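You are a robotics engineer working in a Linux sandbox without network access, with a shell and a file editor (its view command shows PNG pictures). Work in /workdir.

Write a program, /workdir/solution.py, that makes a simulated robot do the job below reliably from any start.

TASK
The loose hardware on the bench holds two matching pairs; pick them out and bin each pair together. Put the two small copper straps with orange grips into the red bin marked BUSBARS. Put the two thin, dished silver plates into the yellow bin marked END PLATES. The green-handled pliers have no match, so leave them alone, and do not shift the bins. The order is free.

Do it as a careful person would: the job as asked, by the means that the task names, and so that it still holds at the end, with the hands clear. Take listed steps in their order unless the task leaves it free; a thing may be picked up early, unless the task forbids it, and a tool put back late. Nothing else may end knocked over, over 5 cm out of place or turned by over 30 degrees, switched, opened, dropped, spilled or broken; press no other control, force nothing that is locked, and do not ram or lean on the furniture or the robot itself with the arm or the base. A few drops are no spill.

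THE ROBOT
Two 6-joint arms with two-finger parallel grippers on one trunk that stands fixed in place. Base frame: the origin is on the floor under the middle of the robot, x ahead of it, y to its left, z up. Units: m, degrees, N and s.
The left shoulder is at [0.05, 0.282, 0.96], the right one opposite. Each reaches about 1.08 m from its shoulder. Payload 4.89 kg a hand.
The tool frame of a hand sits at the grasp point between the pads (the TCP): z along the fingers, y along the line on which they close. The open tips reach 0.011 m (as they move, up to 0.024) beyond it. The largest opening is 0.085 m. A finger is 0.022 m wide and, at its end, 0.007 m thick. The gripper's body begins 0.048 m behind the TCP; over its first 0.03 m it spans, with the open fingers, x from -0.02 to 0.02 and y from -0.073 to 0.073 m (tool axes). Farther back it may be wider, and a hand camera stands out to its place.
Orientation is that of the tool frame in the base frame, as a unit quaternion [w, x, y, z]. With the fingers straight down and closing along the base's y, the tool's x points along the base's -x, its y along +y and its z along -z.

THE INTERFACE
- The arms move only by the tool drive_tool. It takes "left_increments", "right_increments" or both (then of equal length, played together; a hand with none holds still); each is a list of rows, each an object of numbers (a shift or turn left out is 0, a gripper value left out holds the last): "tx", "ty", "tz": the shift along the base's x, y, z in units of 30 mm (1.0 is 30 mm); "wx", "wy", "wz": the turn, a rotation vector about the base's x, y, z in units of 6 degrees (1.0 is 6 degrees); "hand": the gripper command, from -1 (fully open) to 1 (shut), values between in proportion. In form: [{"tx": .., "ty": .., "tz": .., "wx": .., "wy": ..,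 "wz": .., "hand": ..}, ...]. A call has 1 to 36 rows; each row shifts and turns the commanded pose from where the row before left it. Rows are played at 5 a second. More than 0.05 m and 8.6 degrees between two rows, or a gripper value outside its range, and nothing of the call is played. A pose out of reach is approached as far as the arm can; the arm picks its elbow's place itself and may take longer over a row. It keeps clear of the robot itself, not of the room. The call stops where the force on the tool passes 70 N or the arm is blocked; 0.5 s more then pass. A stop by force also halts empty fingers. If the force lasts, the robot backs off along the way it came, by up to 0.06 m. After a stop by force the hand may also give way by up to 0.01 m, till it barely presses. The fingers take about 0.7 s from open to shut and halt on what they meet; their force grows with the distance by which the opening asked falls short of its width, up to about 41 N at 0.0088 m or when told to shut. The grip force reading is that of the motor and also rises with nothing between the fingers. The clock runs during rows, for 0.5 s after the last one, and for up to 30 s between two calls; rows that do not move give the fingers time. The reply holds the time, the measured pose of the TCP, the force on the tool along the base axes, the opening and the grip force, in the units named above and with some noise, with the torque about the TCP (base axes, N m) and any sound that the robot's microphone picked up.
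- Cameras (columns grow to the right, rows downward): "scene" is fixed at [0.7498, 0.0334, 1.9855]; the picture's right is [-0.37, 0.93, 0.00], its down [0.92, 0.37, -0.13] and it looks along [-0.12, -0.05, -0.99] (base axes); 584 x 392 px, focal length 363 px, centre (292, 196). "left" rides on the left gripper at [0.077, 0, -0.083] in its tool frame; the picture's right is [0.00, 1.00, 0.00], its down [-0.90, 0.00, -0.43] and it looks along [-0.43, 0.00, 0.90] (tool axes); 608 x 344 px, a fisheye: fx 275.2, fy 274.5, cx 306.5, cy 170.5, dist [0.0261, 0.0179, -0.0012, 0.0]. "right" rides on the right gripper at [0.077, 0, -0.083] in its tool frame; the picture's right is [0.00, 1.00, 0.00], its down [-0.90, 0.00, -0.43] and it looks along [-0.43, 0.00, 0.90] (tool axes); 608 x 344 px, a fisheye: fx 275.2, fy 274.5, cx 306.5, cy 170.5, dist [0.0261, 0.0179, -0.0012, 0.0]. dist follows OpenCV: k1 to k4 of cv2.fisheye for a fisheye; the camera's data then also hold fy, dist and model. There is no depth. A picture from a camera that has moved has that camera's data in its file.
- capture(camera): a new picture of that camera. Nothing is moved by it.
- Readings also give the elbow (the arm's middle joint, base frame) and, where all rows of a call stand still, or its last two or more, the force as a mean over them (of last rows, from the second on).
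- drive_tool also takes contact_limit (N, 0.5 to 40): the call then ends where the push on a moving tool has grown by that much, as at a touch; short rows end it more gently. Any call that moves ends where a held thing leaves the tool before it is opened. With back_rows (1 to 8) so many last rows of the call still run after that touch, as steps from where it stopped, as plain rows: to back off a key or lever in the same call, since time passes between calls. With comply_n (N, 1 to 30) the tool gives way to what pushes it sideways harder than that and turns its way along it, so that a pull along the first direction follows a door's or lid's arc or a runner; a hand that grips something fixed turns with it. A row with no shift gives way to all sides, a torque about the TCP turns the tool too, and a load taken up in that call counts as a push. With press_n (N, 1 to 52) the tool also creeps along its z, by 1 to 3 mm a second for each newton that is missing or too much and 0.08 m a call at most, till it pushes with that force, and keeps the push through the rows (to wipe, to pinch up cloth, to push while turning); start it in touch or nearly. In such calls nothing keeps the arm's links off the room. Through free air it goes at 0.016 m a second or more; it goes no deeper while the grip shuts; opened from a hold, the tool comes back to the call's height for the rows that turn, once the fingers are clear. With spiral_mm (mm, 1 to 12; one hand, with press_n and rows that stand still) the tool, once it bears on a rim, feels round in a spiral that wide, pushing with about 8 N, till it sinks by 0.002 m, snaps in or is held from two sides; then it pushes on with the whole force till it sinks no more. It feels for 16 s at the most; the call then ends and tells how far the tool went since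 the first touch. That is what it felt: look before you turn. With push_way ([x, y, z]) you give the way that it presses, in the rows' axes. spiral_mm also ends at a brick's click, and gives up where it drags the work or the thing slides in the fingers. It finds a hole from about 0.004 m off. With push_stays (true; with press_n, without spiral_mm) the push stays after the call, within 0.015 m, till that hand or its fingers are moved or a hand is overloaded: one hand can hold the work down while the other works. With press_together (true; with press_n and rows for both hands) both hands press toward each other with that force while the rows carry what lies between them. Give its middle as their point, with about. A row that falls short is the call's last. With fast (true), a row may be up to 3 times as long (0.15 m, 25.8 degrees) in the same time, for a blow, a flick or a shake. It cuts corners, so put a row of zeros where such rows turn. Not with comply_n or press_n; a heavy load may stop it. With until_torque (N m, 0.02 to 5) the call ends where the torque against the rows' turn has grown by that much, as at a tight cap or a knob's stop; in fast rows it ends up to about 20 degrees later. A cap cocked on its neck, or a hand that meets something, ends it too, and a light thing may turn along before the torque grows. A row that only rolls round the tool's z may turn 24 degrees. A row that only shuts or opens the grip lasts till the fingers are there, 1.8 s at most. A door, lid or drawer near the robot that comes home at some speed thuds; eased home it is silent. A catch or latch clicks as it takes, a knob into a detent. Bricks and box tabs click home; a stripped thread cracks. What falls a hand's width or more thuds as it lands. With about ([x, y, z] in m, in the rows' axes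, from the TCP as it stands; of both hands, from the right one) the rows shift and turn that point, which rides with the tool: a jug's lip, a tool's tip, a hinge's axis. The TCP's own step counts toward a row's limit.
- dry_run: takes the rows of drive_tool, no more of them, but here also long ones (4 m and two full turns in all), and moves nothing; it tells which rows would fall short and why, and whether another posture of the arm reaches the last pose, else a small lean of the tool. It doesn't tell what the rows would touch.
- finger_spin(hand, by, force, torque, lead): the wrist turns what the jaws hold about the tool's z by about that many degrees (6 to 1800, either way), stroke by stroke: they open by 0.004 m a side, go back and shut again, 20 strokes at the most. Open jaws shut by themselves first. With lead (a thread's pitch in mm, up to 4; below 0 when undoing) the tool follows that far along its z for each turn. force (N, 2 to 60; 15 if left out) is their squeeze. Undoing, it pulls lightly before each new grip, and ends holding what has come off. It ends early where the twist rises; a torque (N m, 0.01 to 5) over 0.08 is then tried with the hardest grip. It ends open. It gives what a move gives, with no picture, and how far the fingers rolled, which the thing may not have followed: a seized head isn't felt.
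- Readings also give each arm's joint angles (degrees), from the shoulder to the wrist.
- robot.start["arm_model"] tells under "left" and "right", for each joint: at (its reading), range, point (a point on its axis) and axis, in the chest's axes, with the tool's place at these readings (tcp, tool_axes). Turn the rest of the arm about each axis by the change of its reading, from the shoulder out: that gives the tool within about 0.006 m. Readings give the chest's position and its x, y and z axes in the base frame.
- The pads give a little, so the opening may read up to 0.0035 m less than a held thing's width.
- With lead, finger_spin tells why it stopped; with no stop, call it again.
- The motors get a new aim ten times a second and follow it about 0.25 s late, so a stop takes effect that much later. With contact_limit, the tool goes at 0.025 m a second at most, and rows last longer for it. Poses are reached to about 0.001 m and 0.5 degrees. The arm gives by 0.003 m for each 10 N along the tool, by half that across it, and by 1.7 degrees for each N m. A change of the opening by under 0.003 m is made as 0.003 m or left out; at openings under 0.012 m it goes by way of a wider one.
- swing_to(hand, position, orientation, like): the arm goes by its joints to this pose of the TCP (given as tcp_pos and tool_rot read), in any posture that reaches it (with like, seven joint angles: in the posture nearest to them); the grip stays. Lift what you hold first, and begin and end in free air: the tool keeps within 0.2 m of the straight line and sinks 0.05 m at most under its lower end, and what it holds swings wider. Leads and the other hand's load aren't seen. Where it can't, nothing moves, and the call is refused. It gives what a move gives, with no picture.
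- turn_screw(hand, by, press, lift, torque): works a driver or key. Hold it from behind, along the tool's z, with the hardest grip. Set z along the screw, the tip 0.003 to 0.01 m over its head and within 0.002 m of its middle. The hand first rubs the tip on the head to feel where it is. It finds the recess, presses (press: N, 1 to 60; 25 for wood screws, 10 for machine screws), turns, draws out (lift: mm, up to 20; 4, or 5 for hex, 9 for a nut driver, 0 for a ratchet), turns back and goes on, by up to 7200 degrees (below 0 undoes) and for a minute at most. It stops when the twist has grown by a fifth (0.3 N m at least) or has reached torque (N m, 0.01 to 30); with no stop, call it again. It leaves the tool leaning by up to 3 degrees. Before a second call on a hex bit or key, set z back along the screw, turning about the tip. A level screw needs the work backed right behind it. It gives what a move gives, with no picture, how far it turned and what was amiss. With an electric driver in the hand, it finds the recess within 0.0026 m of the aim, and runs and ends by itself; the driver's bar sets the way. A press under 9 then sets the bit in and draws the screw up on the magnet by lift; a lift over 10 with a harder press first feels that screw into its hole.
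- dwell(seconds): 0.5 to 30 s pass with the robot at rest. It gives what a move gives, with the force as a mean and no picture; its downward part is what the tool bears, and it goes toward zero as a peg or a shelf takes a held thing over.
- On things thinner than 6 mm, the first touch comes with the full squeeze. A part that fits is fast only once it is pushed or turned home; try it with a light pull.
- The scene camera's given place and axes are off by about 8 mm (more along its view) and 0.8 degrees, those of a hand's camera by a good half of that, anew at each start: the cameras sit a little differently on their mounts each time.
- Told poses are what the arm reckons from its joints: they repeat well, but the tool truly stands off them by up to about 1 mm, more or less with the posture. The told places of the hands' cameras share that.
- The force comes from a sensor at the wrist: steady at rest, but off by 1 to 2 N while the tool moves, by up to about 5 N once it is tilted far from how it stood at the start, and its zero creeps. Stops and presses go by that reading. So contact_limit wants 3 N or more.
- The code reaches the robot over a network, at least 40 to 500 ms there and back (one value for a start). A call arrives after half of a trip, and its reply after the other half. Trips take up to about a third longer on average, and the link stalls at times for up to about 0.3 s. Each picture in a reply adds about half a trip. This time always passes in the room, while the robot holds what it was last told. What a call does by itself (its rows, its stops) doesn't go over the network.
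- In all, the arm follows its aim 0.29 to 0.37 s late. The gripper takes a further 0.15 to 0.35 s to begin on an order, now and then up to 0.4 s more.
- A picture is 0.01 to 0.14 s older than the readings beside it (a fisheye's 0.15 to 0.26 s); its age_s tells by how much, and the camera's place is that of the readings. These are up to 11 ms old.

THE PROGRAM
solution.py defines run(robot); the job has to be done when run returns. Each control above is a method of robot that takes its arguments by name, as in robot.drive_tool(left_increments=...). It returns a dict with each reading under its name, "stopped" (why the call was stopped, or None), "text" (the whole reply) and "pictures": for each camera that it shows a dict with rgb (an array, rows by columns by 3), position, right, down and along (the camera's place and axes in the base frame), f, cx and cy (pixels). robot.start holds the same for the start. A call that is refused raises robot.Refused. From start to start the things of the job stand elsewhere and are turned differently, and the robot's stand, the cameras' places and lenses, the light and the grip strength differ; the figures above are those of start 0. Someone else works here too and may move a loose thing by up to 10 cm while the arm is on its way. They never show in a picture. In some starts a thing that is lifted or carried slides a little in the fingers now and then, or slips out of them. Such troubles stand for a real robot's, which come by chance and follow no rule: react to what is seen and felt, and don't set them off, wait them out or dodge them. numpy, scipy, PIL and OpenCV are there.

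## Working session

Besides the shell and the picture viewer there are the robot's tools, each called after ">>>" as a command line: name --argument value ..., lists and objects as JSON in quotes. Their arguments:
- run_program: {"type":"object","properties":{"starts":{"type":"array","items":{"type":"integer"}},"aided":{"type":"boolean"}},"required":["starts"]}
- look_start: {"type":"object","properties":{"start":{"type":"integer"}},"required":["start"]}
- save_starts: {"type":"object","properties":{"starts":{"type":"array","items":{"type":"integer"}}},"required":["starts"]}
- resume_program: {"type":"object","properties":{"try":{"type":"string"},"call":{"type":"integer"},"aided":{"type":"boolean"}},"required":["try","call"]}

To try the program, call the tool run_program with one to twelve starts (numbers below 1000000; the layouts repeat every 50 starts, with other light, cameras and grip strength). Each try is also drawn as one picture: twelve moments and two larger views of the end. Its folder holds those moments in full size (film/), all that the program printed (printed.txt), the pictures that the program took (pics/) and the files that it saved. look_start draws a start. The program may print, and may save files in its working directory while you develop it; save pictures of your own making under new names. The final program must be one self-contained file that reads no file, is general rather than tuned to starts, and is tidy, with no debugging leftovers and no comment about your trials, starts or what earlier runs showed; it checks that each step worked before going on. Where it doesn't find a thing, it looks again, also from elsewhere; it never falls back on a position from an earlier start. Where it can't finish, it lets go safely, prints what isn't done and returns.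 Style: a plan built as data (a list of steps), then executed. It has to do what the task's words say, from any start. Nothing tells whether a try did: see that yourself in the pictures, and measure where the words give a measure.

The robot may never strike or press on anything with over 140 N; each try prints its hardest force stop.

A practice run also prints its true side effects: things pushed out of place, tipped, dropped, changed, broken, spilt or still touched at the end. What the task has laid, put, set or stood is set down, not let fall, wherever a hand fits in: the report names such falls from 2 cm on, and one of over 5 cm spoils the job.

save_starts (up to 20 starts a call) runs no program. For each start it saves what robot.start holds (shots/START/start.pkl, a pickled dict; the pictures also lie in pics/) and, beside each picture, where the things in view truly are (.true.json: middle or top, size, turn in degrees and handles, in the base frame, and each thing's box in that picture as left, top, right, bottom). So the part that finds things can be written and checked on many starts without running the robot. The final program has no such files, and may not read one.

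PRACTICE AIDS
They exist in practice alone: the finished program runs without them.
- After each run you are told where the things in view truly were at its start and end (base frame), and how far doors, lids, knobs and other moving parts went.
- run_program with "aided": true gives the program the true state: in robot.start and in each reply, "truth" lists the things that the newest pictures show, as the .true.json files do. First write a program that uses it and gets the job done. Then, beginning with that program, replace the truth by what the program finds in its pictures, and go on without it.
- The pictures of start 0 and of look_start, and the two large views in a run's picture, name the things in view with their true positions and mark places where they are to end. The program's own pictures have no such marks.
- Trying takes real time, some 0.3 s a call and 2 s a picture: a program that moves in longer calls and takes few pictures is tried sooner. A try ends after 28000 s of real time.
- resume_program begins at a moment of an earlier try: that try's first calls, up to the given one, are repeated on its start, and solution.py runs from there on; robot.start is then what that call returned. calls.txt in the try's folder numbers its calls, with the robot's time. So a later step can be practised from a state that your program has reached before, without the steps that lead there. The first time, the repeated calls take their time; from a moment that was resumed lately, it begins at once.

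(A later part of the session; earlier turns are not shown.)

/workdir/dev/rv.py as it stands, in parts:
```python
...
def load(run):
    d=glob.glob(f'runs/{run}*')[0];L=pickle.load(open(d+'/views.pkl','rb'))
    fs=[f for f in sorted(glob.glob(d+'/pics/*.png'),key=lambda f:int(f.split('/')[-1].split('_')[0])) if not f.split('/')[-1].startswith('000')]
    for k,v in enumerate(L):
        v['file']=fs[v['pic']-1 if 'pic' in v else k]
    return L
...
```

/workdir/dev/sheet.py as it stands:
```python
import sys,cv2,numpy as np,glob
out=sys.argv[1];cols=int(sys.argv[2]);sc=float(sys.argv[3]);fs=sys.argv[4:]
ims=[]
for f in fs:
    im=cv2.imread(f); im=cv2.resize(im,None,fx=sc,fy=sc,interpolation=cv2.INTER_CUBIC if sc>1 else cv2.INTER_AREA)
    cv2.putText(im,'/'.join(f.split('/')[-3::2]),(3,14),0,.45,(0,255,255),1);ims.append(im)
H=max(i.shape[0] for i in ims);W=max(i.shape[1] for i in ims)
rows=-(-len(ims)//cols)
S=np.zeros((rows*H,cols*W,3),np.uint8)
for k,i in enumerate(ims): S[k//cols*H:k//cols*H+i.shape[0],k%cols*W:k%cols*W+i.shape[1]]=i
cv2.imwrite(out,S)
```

```bash
cd /workdir && awk '/slide plate/{f=1} f' runs/026_start1/printed.txt | cut -c1-190 | head -48; echo ======; grep -v "look \|dry:" runs/026_start3/printed.txt | cut -c1-170 | head -90
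```

```text
[74] t=134 slide plate [0.64  0.026] 0
    plan_pinch None cpu0.1
    plan_slide left cost 1.68 len 0.07 to [0.571 0.03 ] turn 5 cpu1.2
    [79] look left h0.30 edge 0.540/0.005 plate(0.640,0.026,0 e0,0,0 d3.0) cpu0.1
    [84] look left h0.23 edge 0.540/0.008 plate(0.640,0.026,0 e0,0,0 d3.0) cpu0.0
    [88] look left h0.13 edge 0.539/0.000 plate(0.640,0.026,0 e0,0,0 d3.0) cpu0.0
      [89] stop: stopped in row 11 (left hand): TOUCH
    [89] touch -0.2 mm
    [92] look left h0.11 edge 0.539/0.000 plate(0.580,0.029,5 e0,0,0 d3.0) cpu0.0
      [93] stop: stopped in row 1 (left hand): the held thing left the tool
    [98] look left h0.23 edge 0.504/-0.058 plate(0.579,0.029,5 e0,0,0 d3.0) cpu0.1
    plan_pinch None cpu0.1
    plan_slide left cost 2.36 len 0.10 to [0.527 0.12 ] turn 15 cpu1.3
    [101] look left h0.23 edge 0.507/-0.091 plate(0.579,0.029,5 e0,0,0 d3.0) cpu0.0
    [105] look left h0.13 edge 0.507/-0.091 plate(0.579,0.029,5 e0,0,0 d3.0) cpu0.0
      [106] stop: stopped in row 9 (left hand): TOUCH
    [106] touch -0.3 mm
    [109] look left h0.11 edge 0.507/-0.091 plate(0.546,0.094,16 e0,0,0 d3.0) cpu0.0
    [112] look left h0.11 edge 0.507/-0.091 plate(0.529,0.120,19 e0,0,0 d3.0) cpu0.0
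    [117] look left h0.23 edge 0.540/0.004  cpu0.1
[117] t=204 inspect plate [0.529 0.12 ] 19
    [122] look left h0.24 edge 0.540/0.003  cpu0.1
    [127] look left h0.48 edge 0.541/0.003  cpu0.1
    [132] look left h0.47 edge 0.537/0.008  cpu0.1
Looking again: the plate is not where it was.
[132] t=224 survey 
    [136] look scene h1.11 edge 0.537/0.008 red(0.839,0.044,-80 e0,0,0 d3.0) yellow(0.870,-0.224,-180 e0,0,0 d3.0) strap(0.875,0.051,100 e0,0,0 d3.0) strap(0.805,0.039,-81 e0,0,0 d3.0) plate
    [141] look right h0.39 edge 0.540/0.000  cpu0.1
    [149] look left h0.39 edge 0.536/0.005  cpu0.1
    [157] look right h0.39 edge 0.540/0.000  cpu0.1
    [165] look left h0.39 edge 0.535/0.004  cpu0.1
    [173] look right h0.39 edge 0.541/0.000  cpu0.1
    [181] look left h0.47 edge 0.541/0.000  cpu0.1
    [186] look left h0.36 edge 0.541/0.000  cpu0.1
    [194] look right h0.36 edge 0.541/0.000  cpu0.1
    [202] look left h0.37 edge 0.541/0.000  cpu0.1
    [210] look right h0.36 edge 0.541/0.000  cpu0.1
[210] t=351 slide plate [ 0.751 -0.493] -115
    plan_pinch None cpu0.1
    plan_slide right cost 6.93 len 0.42 to [ 0.571 -0.24 ] turn -80 cpu1.0
    [215] look right h0.53 edge 0.541/0.000 plate(0.751,-0.493,-115 e0,0,0 d3.0) cpu0.1
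    [220] look right h0.29 edge 0.541/0.000 plate(0.751,-0.493,-115 e0,0,0 d3.0) cpu0.1
    [224] look right h0.13 edge 0.541/0.000 plate(0.751,-0.493,-115 e0,0,0 d3.0) cpu0.0
      [225] stop: stopped in row 10 (right hand): TOUCH
    [225] touch 0.0 mm
    [228] look right h0.11 edge 0.541/0.000 plate(0.680,-0.516,-130 e0,0,0 d3.0) cpu0.0
    [231] look right h0.11 edge 0.541/0.000 plate(0.664,-0.440,-145 e0,0,0 d3.0) cpu0.0
    [234] look right h0.11 edge 0.543/0.000 plate(0.651,-0.365,-159 e0,0,0 d3.0) cpu0.0
======
[0] t=0 survey 
[7] t=11 inspect red [ 0.826 -0.081] -102
[12] t=23 inspect pliers [0.636 0.261] -1
[20] t=40 pick strap [ 0.52  -0.443] 63
    plan_pick right cost 1.22 w 0.044 op 0.068 lean 0 relay False cpu1.6
    [33] take opening 0.0440
[34] t=68 set_down strap [ 0.52  -0.443] 63
      [36] stop: stopped in row 6 (right hand): the held thing left the tool
Looking again: the strap slipped out of the fingers.
[37] t=72 survey 
[42] t=79 inspect strap [ 0.563 -0.405] 78
[47] t=88 pick strap [ 0.557 -0.398] 78
    plan_pick right cost 1.10 w 0.044 op 0.068 lean 0 relay False cpu1.4
      [54] stop: stopped in row 11 (right hand): TOUCH
Looking again: the right hand met something unexpected.
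[55] t=104 survey 
[60] t=111 pick strap [0.569 0.14 ] 122
    plan_pick right cost 1.19 w 0.044 op 0.068 lean 0 relay False cpu2.0
    [70] take opening 0.0440
      [71] stop: stopped in row 5 (right hand): the held thing left the tool
Looking again: the strap slipped out of the fingers.
[73] t=140 survey 
[78] t=151 inspect strap [0.579 0.139] 126
[83] t=162 pick strap [0.567 0.141] 126
    plan_pick right cost 1.19 w 0.044 op 0.068 lean 0 relay False cpu2.2
    [96] take opening 0.0440
[97] t=196 set_down strap [0.567 0.141] 126
        in hand: off (tool axes, mm) [ 0.1 -0.   4.2] yaw 79.0 want 79 tilt 4 want 5
      [104] stop: stopped in row 8 (right hand): TOUCH
[106] t=219 check strap [ 0.776 -0.09 ] 79
[106] t=219 inspect strap [ 0.776 -0.09 ] 79
[112] t=226 slide plate [ 0.577 -0.097] 36
    plan_pinch None cpu0.1
    plan_slide right cost 3.08 len 0.24 to [0.52 0.12] turn -11 cpu1.2
      [127] stop: stopped in row 10 (right hand): TOUCH
    [127] touch -0.4 mm
    plan_pinch right cost 1.27 psi 25 from [0.   0.09 0.  ] grip [ 0.    -0.     0.075] cpu0.2
[144] t=283 pinch plate [0.52 0.12] 25
    plan_pinch right cost 1.27 psi 25 from [0.   0.09 0.  ] grip [ 0.    -0.     0.075] cpu0.2
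    [153] take opening 0.0060
[155] t=318 lay plate [0.52 0.12] 25
        in hand: off (tool axes, mm) [ 3.8 -0.9 12.9] yaw 6.0 want 0 tilt 60 want 60
      [163] stop: stopped in row 9 (right hand): TOUCH
    [163] touch 13.0 mm
      [166] stop: stopped in row 7 (right hand): TOUCH
    [166] touch -0.1 mm
[176] t=362 check plate [ 0.852 -0.305] -180
[182] t=368 slide plate [ 0.638 -0.532] 110
    plan_pinch None cpu0.1
    plan_slide right cost 10.08 len 0.22 to [ 0.52 -0.54] turn 40 cpu2.4
      [197] stop: stopped in row 10 (right hand): TOUCH
    [197] touch -0.3 mm
    plan_pinch left cost 8.53 psi -46 from [-0.026  0.027  0.   ] grip [ 0.019 -0.     0.076] RELAY [ 0.454 -0.14   0.863] cpu0.1
    plan_slide right cost 9.01 len 0.03 to [ 0.52 -0.51] turn 1 cpu0.9
[211] t=425 pinch plate [ 0.523 -0.542] 149
    plan_pinch left cost 8.53 psi -46 from [-0.026  0.027  0.   ] grip [ 0.019 -0.     0.076] RELAY [ 0.454 -0.14   0.863] cpu0.1
Looking again: found no free way for the left arm.
[223] t=442 survey 
    plan_pinch left cost 8.53 psi -46 from [-0.026  0.027  0.   ] grip [ 0.019 -0.     0.076] RELAY [ 0.454 -0.14   0.863] cpu0.1
    plan_slide right cost 9.10 len 0.03 to [ 0.52 -0.51] turn 1 cpu1.4
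[225] t=446 pick strap [ 0.557 -0.398] 78
    plan_pick right cost 1.21 w 0.044 op 0.068 lean 8 relay False cpu1.6
      [232] stop: stopped in row 11 (right hand): TOUCH
Looking again: the right hand met something unexpected.
[233] t=471 survey 
    plan_pinch left cost 8.65 psi -46 from [-0.026  0.027  0.   ] grip [ 0.019 -0.     0.076] RELAY [ 0.453 -0.14   0.863] cpu0.1
    plan_slide right cost 9.14 len 0.03 to [ 0.52 -0.51] turn 1 cpu1.3
[238] t=478 slide plate [ 0.523 -0.542] 149
    plan_pinch left cost 8.65 psi -46 from [-0.026  0.027  0.   ] grip [ 0.019 -0.     0.076] RELAY [ 0.453 -0.14   0.863] cpu0.1
    plan_slide right cost 9.14 len 0.03 to [ 0.52 -0.51] turn 1 cpu1.3
[238] t=478 pinch plate [ 0.523 -0.542] 149
    plan_pinch left cost 8.65 psi -46 from [-0.026  0.027  0.   ] grip [ 0.019 -0.     0.076] RELAY [ 0.453 -0.14   0.863] cpu0.1
Looking again: found no free way for the left arm.
[247] t=496 survey 
    plan_pinch left cost 8.65 psi -46 from [-0.026  0.027  0.   ] grip [ 0.019 -0.     0.076] RELAY [ 0.453 -0.14   0.863] cpu0.1
    plan_slide right cost 9.14 len 0.03 to [ 0.52 -0.51] turn 1 cpu1.4
[249] t=500 pick strap [ 0.557 -0.398] 78
    plan_pick right cost 1.21 w 0.044 op 0.068 lean 8 relay False cpu1.6
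[254] t=515 inspect strap [ 0.557 -0.398] 78
Looking again: the strap is not where it was.
[269] t=534 survey 
[347] t=672 slide plate [ 0.523 -0.542] 149
    plan_pinch left cost 8.75 psi -46 from [-0.026  0.027  0.   ] grip [ 0.019 -0.     0.076] RELAY [ 0.452 -0.14   0.863] cpu0.1
    plan_slide right cost 9.16 len 0.03 to [ 0.52 -0.51] turn 1 cpu1.0
[347] t=672 pinch plate [ 0.523 -0.542] 149
    plan_pinch left cost 8.75 psi -46 from [-0.026  0.027  0.   ] grip [ 0.019 -0.     0.076] RELAY [ 0.452 -0.14   0.863] cpu0.1
Looking again: found no free way for the left arm.
[359] t=689 survey 
[435] t=822 slide plate [ 0.523 -0.542] 149
    plan_pinch left cost 8.75 psi -46 from [-0.026  0.027  0.   ] grip [ 0.019 -0.     0.076] RELAY [ 0.453 -0.14   0.863] cpu0.1
```

```bash
cd /workdir && export OMP_NUM_THREADS=1 && sed -n 10,40p runs/026_start3/printed.txt | cut -c1-200; python - <<'EOF'
import sys;sys.path.insert(0,'dev')
from rv import *
L=load('026_start3')
for k,v in enumerate(L[:16]):
    print(k,v['call'],v['file'],[(t['centre'],t['yaw'],t.get('tilt'),t.get('size')) for t in v['truth'] if t['name']=='copper busbar'])
EOF
```

```text
    [32] look right h0.11 edge 0.492/0.008 strap(0.520,-0.443,63 e0,0,0 d3.0) cpu0.0
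    [33] take opening 0.0440
[34] t=68 set_down strap [ 0.52  -0.443] 63
      [36] stop: stopped in row 6 (right hand): the held thing left the tool
Looking again: the strap slipped out of the fingers.
[37] t=72 survey 
    [42] look scene h1.14 edge 0.492/0.008 red(0.816,-0.072,-101 e0,0,0 d3.0) yellow(0.820,-0.305,-180 e0,0,0 d3.0) strap(0.569,0.140,122 e0,0,0 d3.0) strap(0.563,-0.405,78 e6,-7,-0 d18.9) plate(0.638
[42] t=79 inspect strap [ 0.563 -0.405] 78
    [47] look right h0.22 edge 0.491/0.000 strap(0.557,-0.398,78 e0,0,0 d3.0) cpu0.0
[47] t=88 pick strap [ 0.557 -0.398] 78
    plan_pick right cost 1.10 w 0.044 op 0.068 lean 0 relay False cpu1.4
    [52] look right h0.21 edge 0.490/-0.001 strap(0.557,-0.398,78 e0,0,0 d3.0) cpu0.0
      [54] stop: stopped in row 11 (right hand): TOUCH
Looking again: the right hand met something unexpected.
[55] t=104 survey 
    [60] look scene h1.14 edge 0.490/-0.001 red(0.816,-0.072,-101 e0,0,0 d3.0) yellow(0.820,-0.305,-180 e0,0,0 d3.0) strap(0.557,-0.398,78 e0,0,0 d3.0) strap(0.569,0.140,122 e0,0,0 d3.0) plate(0.638,-
[60] t=111 pick strap [0.569 0.14 ] 122
    plan_pick right cost 1.19 w 0.044 op 0.068 lean 0 relay False cpu2.0
    [65] look right h0.21 edge 0.490/0.000 strap(0.569,0.140,122 e0,0,0 d3.0) cpu0.1
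    [69] look right h0.11 edge 0.491/-0.005 strap(0.569,0.140,122 e0,0,0 d3.0) cpu0.0
    [70] take opening 0.0440
      [71] stop: stopped in row 5 (right hand): the held thing left the tool
Looking again: the strap slipped out of the fingers.
[73] t=140 survey 
    [78] look scene h1.14 edge 0.491/-0.005 red(0.816,-0.072,-101 e0,0,0 d3.0) yellow(0.820,-0.305,-180 e0,0,0 d3.0) strap(0.557,-0.398,78 e0,0,0 d3.0) strap(0.579,0.139,126 e12,-2,-0 d18.1) plate(0.6
[78] t=151 inspect strap [0.579 0.139] 126
    [83] look left h0.21 edge 0.492/0.000 strap(0.567,0.141,126 e0,0,0 d3.0) cpu0.0
[83] t=162 pick strap [0.567 0.141] 126
    plan_pick right cost 1.19 w 0.044 op 0.068 lean 0 relay False cpu2.2
    [91] look right h0.21 edge 0.490/0.000 strap(0.567,0.141,126 e0,0,0 d3.0) cpu0.0
    [95] look right h0.12 edge 0.490/0.000 strap(0.567,0.141,126 e0,0,0 d3.0) cpu0.0
0 7 runs/026_start3/pics/008_scene.png [([0.569, 0.14, 0.867], 122.0, 0, [0.09, 0.025, 0.014]), ([0.52, -0.443, 0.867], 63.0, 0, [0.09, 0.025, 0.014])]
1 12 runs/026_start3/pics/014_right.png [([0.569, 0.14, 0.867], 122.0, 0, [0.09, 0.025, 0.014]), ([0.52, -0.443, 0.867], 63.0, 0, [0.09, 0.025, 0.014])]
2 20 runs/026_start3/pics/024_left.png [([0.569, 0.14, 0.867], 122.0, 0, [0.09, 0.025, 0.014]), ([0.52, -0.443, 0.867], 63.0, 0, [0.09, 0.025, 0.014])]
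3 28 runs/026_start3/pics/035_right.png [([0.569, 0.14, 0.867], 122.0, 0, [0.09, 0.025, 0.014]), ([0.52, -0.443, 0.867], 63.0, 0, [0.09, 0.025, 0.014])]
4 32 runs/026_start3/pics/040_right.png [([0.569, 0.14, 0.867], 122.0, 0, [0.09, 0.025, 0.014]), ([0.52, -0.443, 0.867], 63.0, 0, [0.09, 0.025, 0.014])]
5 42 runs/026_start3/pics/052_scene.png [([0.569, 0.14, 0.867], 122.0, 0, [0.09, 0.025, 0.014]), ([0.557, -0.398, 0.867], 78.0, 180, [0.09, 0.025, 0.014])]
6 47 runs/026_start3/pics/058_right.png [([0.569, 0.14, 0.867], 122.0, 0, [0.09, 0.025, 0.014]), ([0.557, -0.398, 0.867], 78.0, 180, [0.09, 0.025, 0.014])]
7 52 runs/026_start3/pics/064_right.png [([0.569, 0.14, 0.867], 122.0, 0, [0.09, 0.025, 0.014]), ([0.557, -0.398, 0.867], 78.0, 180, [0.09, 0.025, 0.014])]
8 60 runs/026_start3/pics/075_scene.png [([0.569, 0.14, 0.867], 122.0, 0, [0.09, 0.025, 0.014]), ([0.557, -0.398, 0.867], 78.0, 180, [0.09, 0.025, 0.014])]
9 65 runs/026_start3/pics/081_right.png [([0.569, 0.14, 0.867], 122.0, 0, [0.09, 0.025, 0.014]), ([0.557, -0.398, 0.867], 78.0, 180, [0.09, 0.025, 0.014])]
10 69 runs/026_start3/pics/086_right.png [([0.569, 0.14, 0.867], 122.0, 0, [0.09, 0.025, 0.014]), ([0.557, -0.398, 0.867], 78.0, 180, [0.09, 0.025, 0.014])]
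11 78 runs/026_start3/pics/097_scene.png [([0.567, 0.141, 0.867], 126.0, 0, [0.09, 0.025, 0.014]), ([0.557, -0.398, 0.867], 78.0, 180, [0.09, 0.025, 0.014])]
12 83 runs/026_start3/pics/103_left.png [([0.567, 0.141, 0.867], 126.0, 0, [0.09, 0.025, 0.014]), ([0.557, -0.398, 0.867], 78.0, 180, [0.09, 0.025, 0.014])]
13 91 runs/026_start3/pics/113_right.png [([0.567, 0.141, 0.867], 126.0, 0, [0.09, 0.025, 0.014]), ([0.557, -0.398, 0.867], 78.0, 180, [0.09, 0.025, 0.014])]
14 95 runs/026_start3/pics/118_right.png [([0.567, 0.141, 0.867], 126.0, 0, [0.09, 0.025, 0.014]), ([0.557, -0.398, 0.867], 78.0, 180, [0.09, 0.025, 0.014])]
15 102 runs/026_start3/pics/126_right.png [([0.792, -0.093, 1.059], 79.0, 4, [0.09, 0.025, 0.014]), ([0.557, -0.398, 0.867], 78.0, 180, [0.09, 0.025, 0.014])]
```

```bash
cd /workdir && python dev/sheet.py dev/z.png 2 1.25 runs/026_start3/pics/{035_right,064_right,040_right,058_right}.png; grep -n "dry" runs/026_start3/printed.txt | head -3 | cut -c1-400; sed -n '/^\[225\]/,/^\[269\]/p' runs/026_start3/printed.txt | grep -v "dry\|plan_" | cut -c1-150
```

```text
92:      [216] dry: left hand would fall short: row 36 (row 36: the arm would meet the other arm; short by 0.045 m and 3.0 degrees; no clear posture reaches the last pose from here; it does with the tool turned by [-8.0,
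93:      [217] dry: left hand would fall short: row 36 (row 36: the arm would meet the other arm; short by 0.045 m and 3.0 degrees; no clear posture reaches the last pose from here; it does with the tool turned by [-8.0,
94:      [218] dry: left hand would fall short: row 36 (row 36: the arm would meet the other arm; short by 0.045 m and 3.0 degrees; no clear posture reaches the last pose from here; it does with the tool turned by [-8.0,
[225] t=446 pick strap [ 0.557 -0.398] 78
    [230] look right h0.22 edge 0.489/-0.001 strap(0.557,-0.398,78 e0,0,0 d3.0) cpu0.1
      [232] stop: stopped in row 11 (right hand): TOUCH
Looking again: the right hand met something unexpected.
[233] t=471 survey 
    [238] look scene h1.14 edge 0.489/-0.001 red(0.816,-0.072,-101 d3.0) yellow(0.821,-0.305,-180 d3.0) strap(0.557,-0.398,78 d3.0) strap(0.775,-0.089
[238] t=478 slide plate [ 0.523 -0.542] 149
[238] t=478 pinch plate [ 0.523 -0.542] 149
Looking again: found no free way for the left arm.
[247] t=496 survey 
    [249] look scene h1.14 edge 0.489/-0.001 red(0.816,-0.072,-101 d3.0) yellow(0.821,-0.305,-180 d3.0) strap(0.557,-0.398,78 d3.0) strap(0.775,-0.089
[249] t=500 pick strap [ 0.557 -0.398] 78
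    [254] look right h0.23 edge 0.488/-0.003  cpu0.1
[254] t=515 inspect strap [ 0.557 -0.398] 78
    [259] look right h0.22 edge 0.488/-0.003  cpu0.1
    [264] look right h0.41 edge 0.489/-0.001  cpu0.1
    [269] look right h0.49 edge 0.489/-0.001  cpu0.1
Looking again: the strap is not where it was.
[269] t=534 survey 
```

View /workdir/dev/z.png

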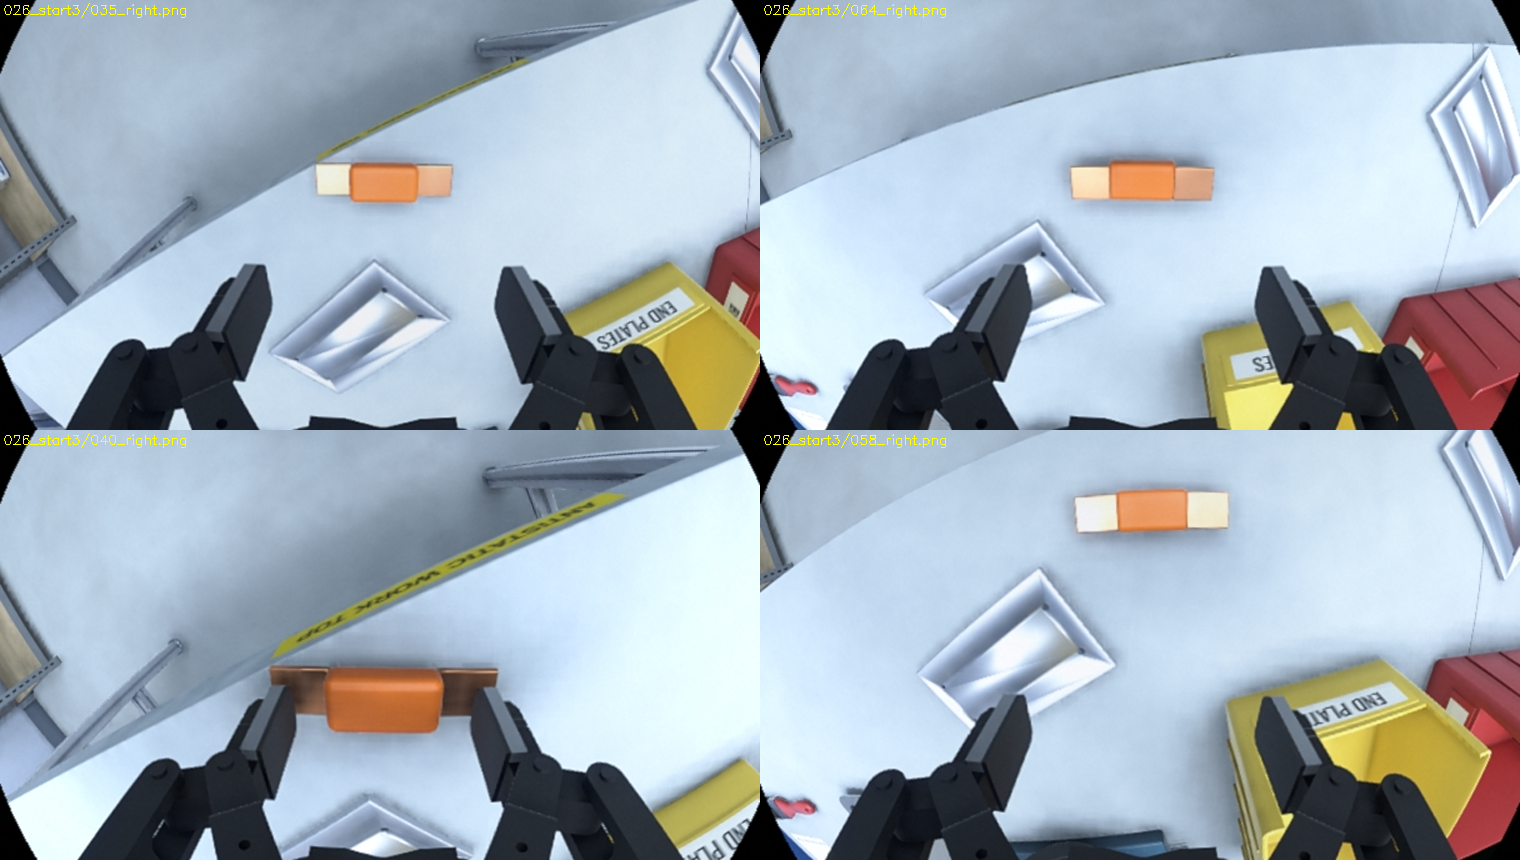

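```bash
cd /workdir && python - <<'EOF'
import sys;sys.path.insert(0,'dev')
from rv import *
L=load('026_start3')
for k,v in enumerate(L):
    if 205<v['call']<262: print(k,v['call'],v['file'],len(v['truth']),[(t['centre'],t['yaw'],t.get('tilt')) for t in v['truth'] if t['name']=='copper busbar'])
EOF
ls runs/026_start3/pics | grep scene.png | head -12 | tr '\n' ' '; sed -n 225,242p runs/026_start3/calls.txt | cut -c1-200
```

```text
33 206 runs/026_start3/pics/241_right.png 9 [([0.775, -0.089, 0.871], 79.0, 0), ([0.557, -0.398, 0.867], 78.0, 180)]
34 211 runs/026_start3/pics/247_right.png 8 [([0.775, -0.089, 0.871], 79.0, 0), ([0.557, -0.398, 0.867], 78.0, 180)]
35 225 runs/026_start3/pics/262_scene.png 6 [([0.775, -0.089, 0.871], 79.0, 0), ([0.557, -0.398, 0.867], 78.0, 180)]
36 230 runs/026_start3/pics/267_right.png 8 [([0.775, -0.089, 0.871], 79.0, 0), ([0.557, -0.398, 0.867], 78.0, 180)]
37 238 runs/026_start3/pics/276_scene.png 0 []
38 249 runs/026_start3/pics/287_scene.png 0 []
39 254 runs/026_start3/pics/292_right.png 0 []
40 259 runs/026_start3/pics/297_right.png 0 []
000_scene.png 008_scene.png 052_scene.png 075_scene.png 097_scene.png 262_scene.png 276_scene.png 287_scene.png 312_scene.png 404_scene.png 495_scene.png 586_scene.png 225 445.9 s capture
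226 455.0 s dry_run
227 458.6 s drive_tool
228 459.8 s dwell
229 461.1 s dwell
230 461.4 s capture
231 463.9 s drive_tool
232 469.1 s drive_tool
233 471.0 s drive_tool
234 471.3 s dry_run
235 474.8 s drive_tool
236 476.1 s dwell
237 477.6 s drive_tool
238 477.9 s capture
239 496.3 s drive_tool
240 496.6 s dry_run
241 496.9 s dry_run
242 497.1 s dry_run
```

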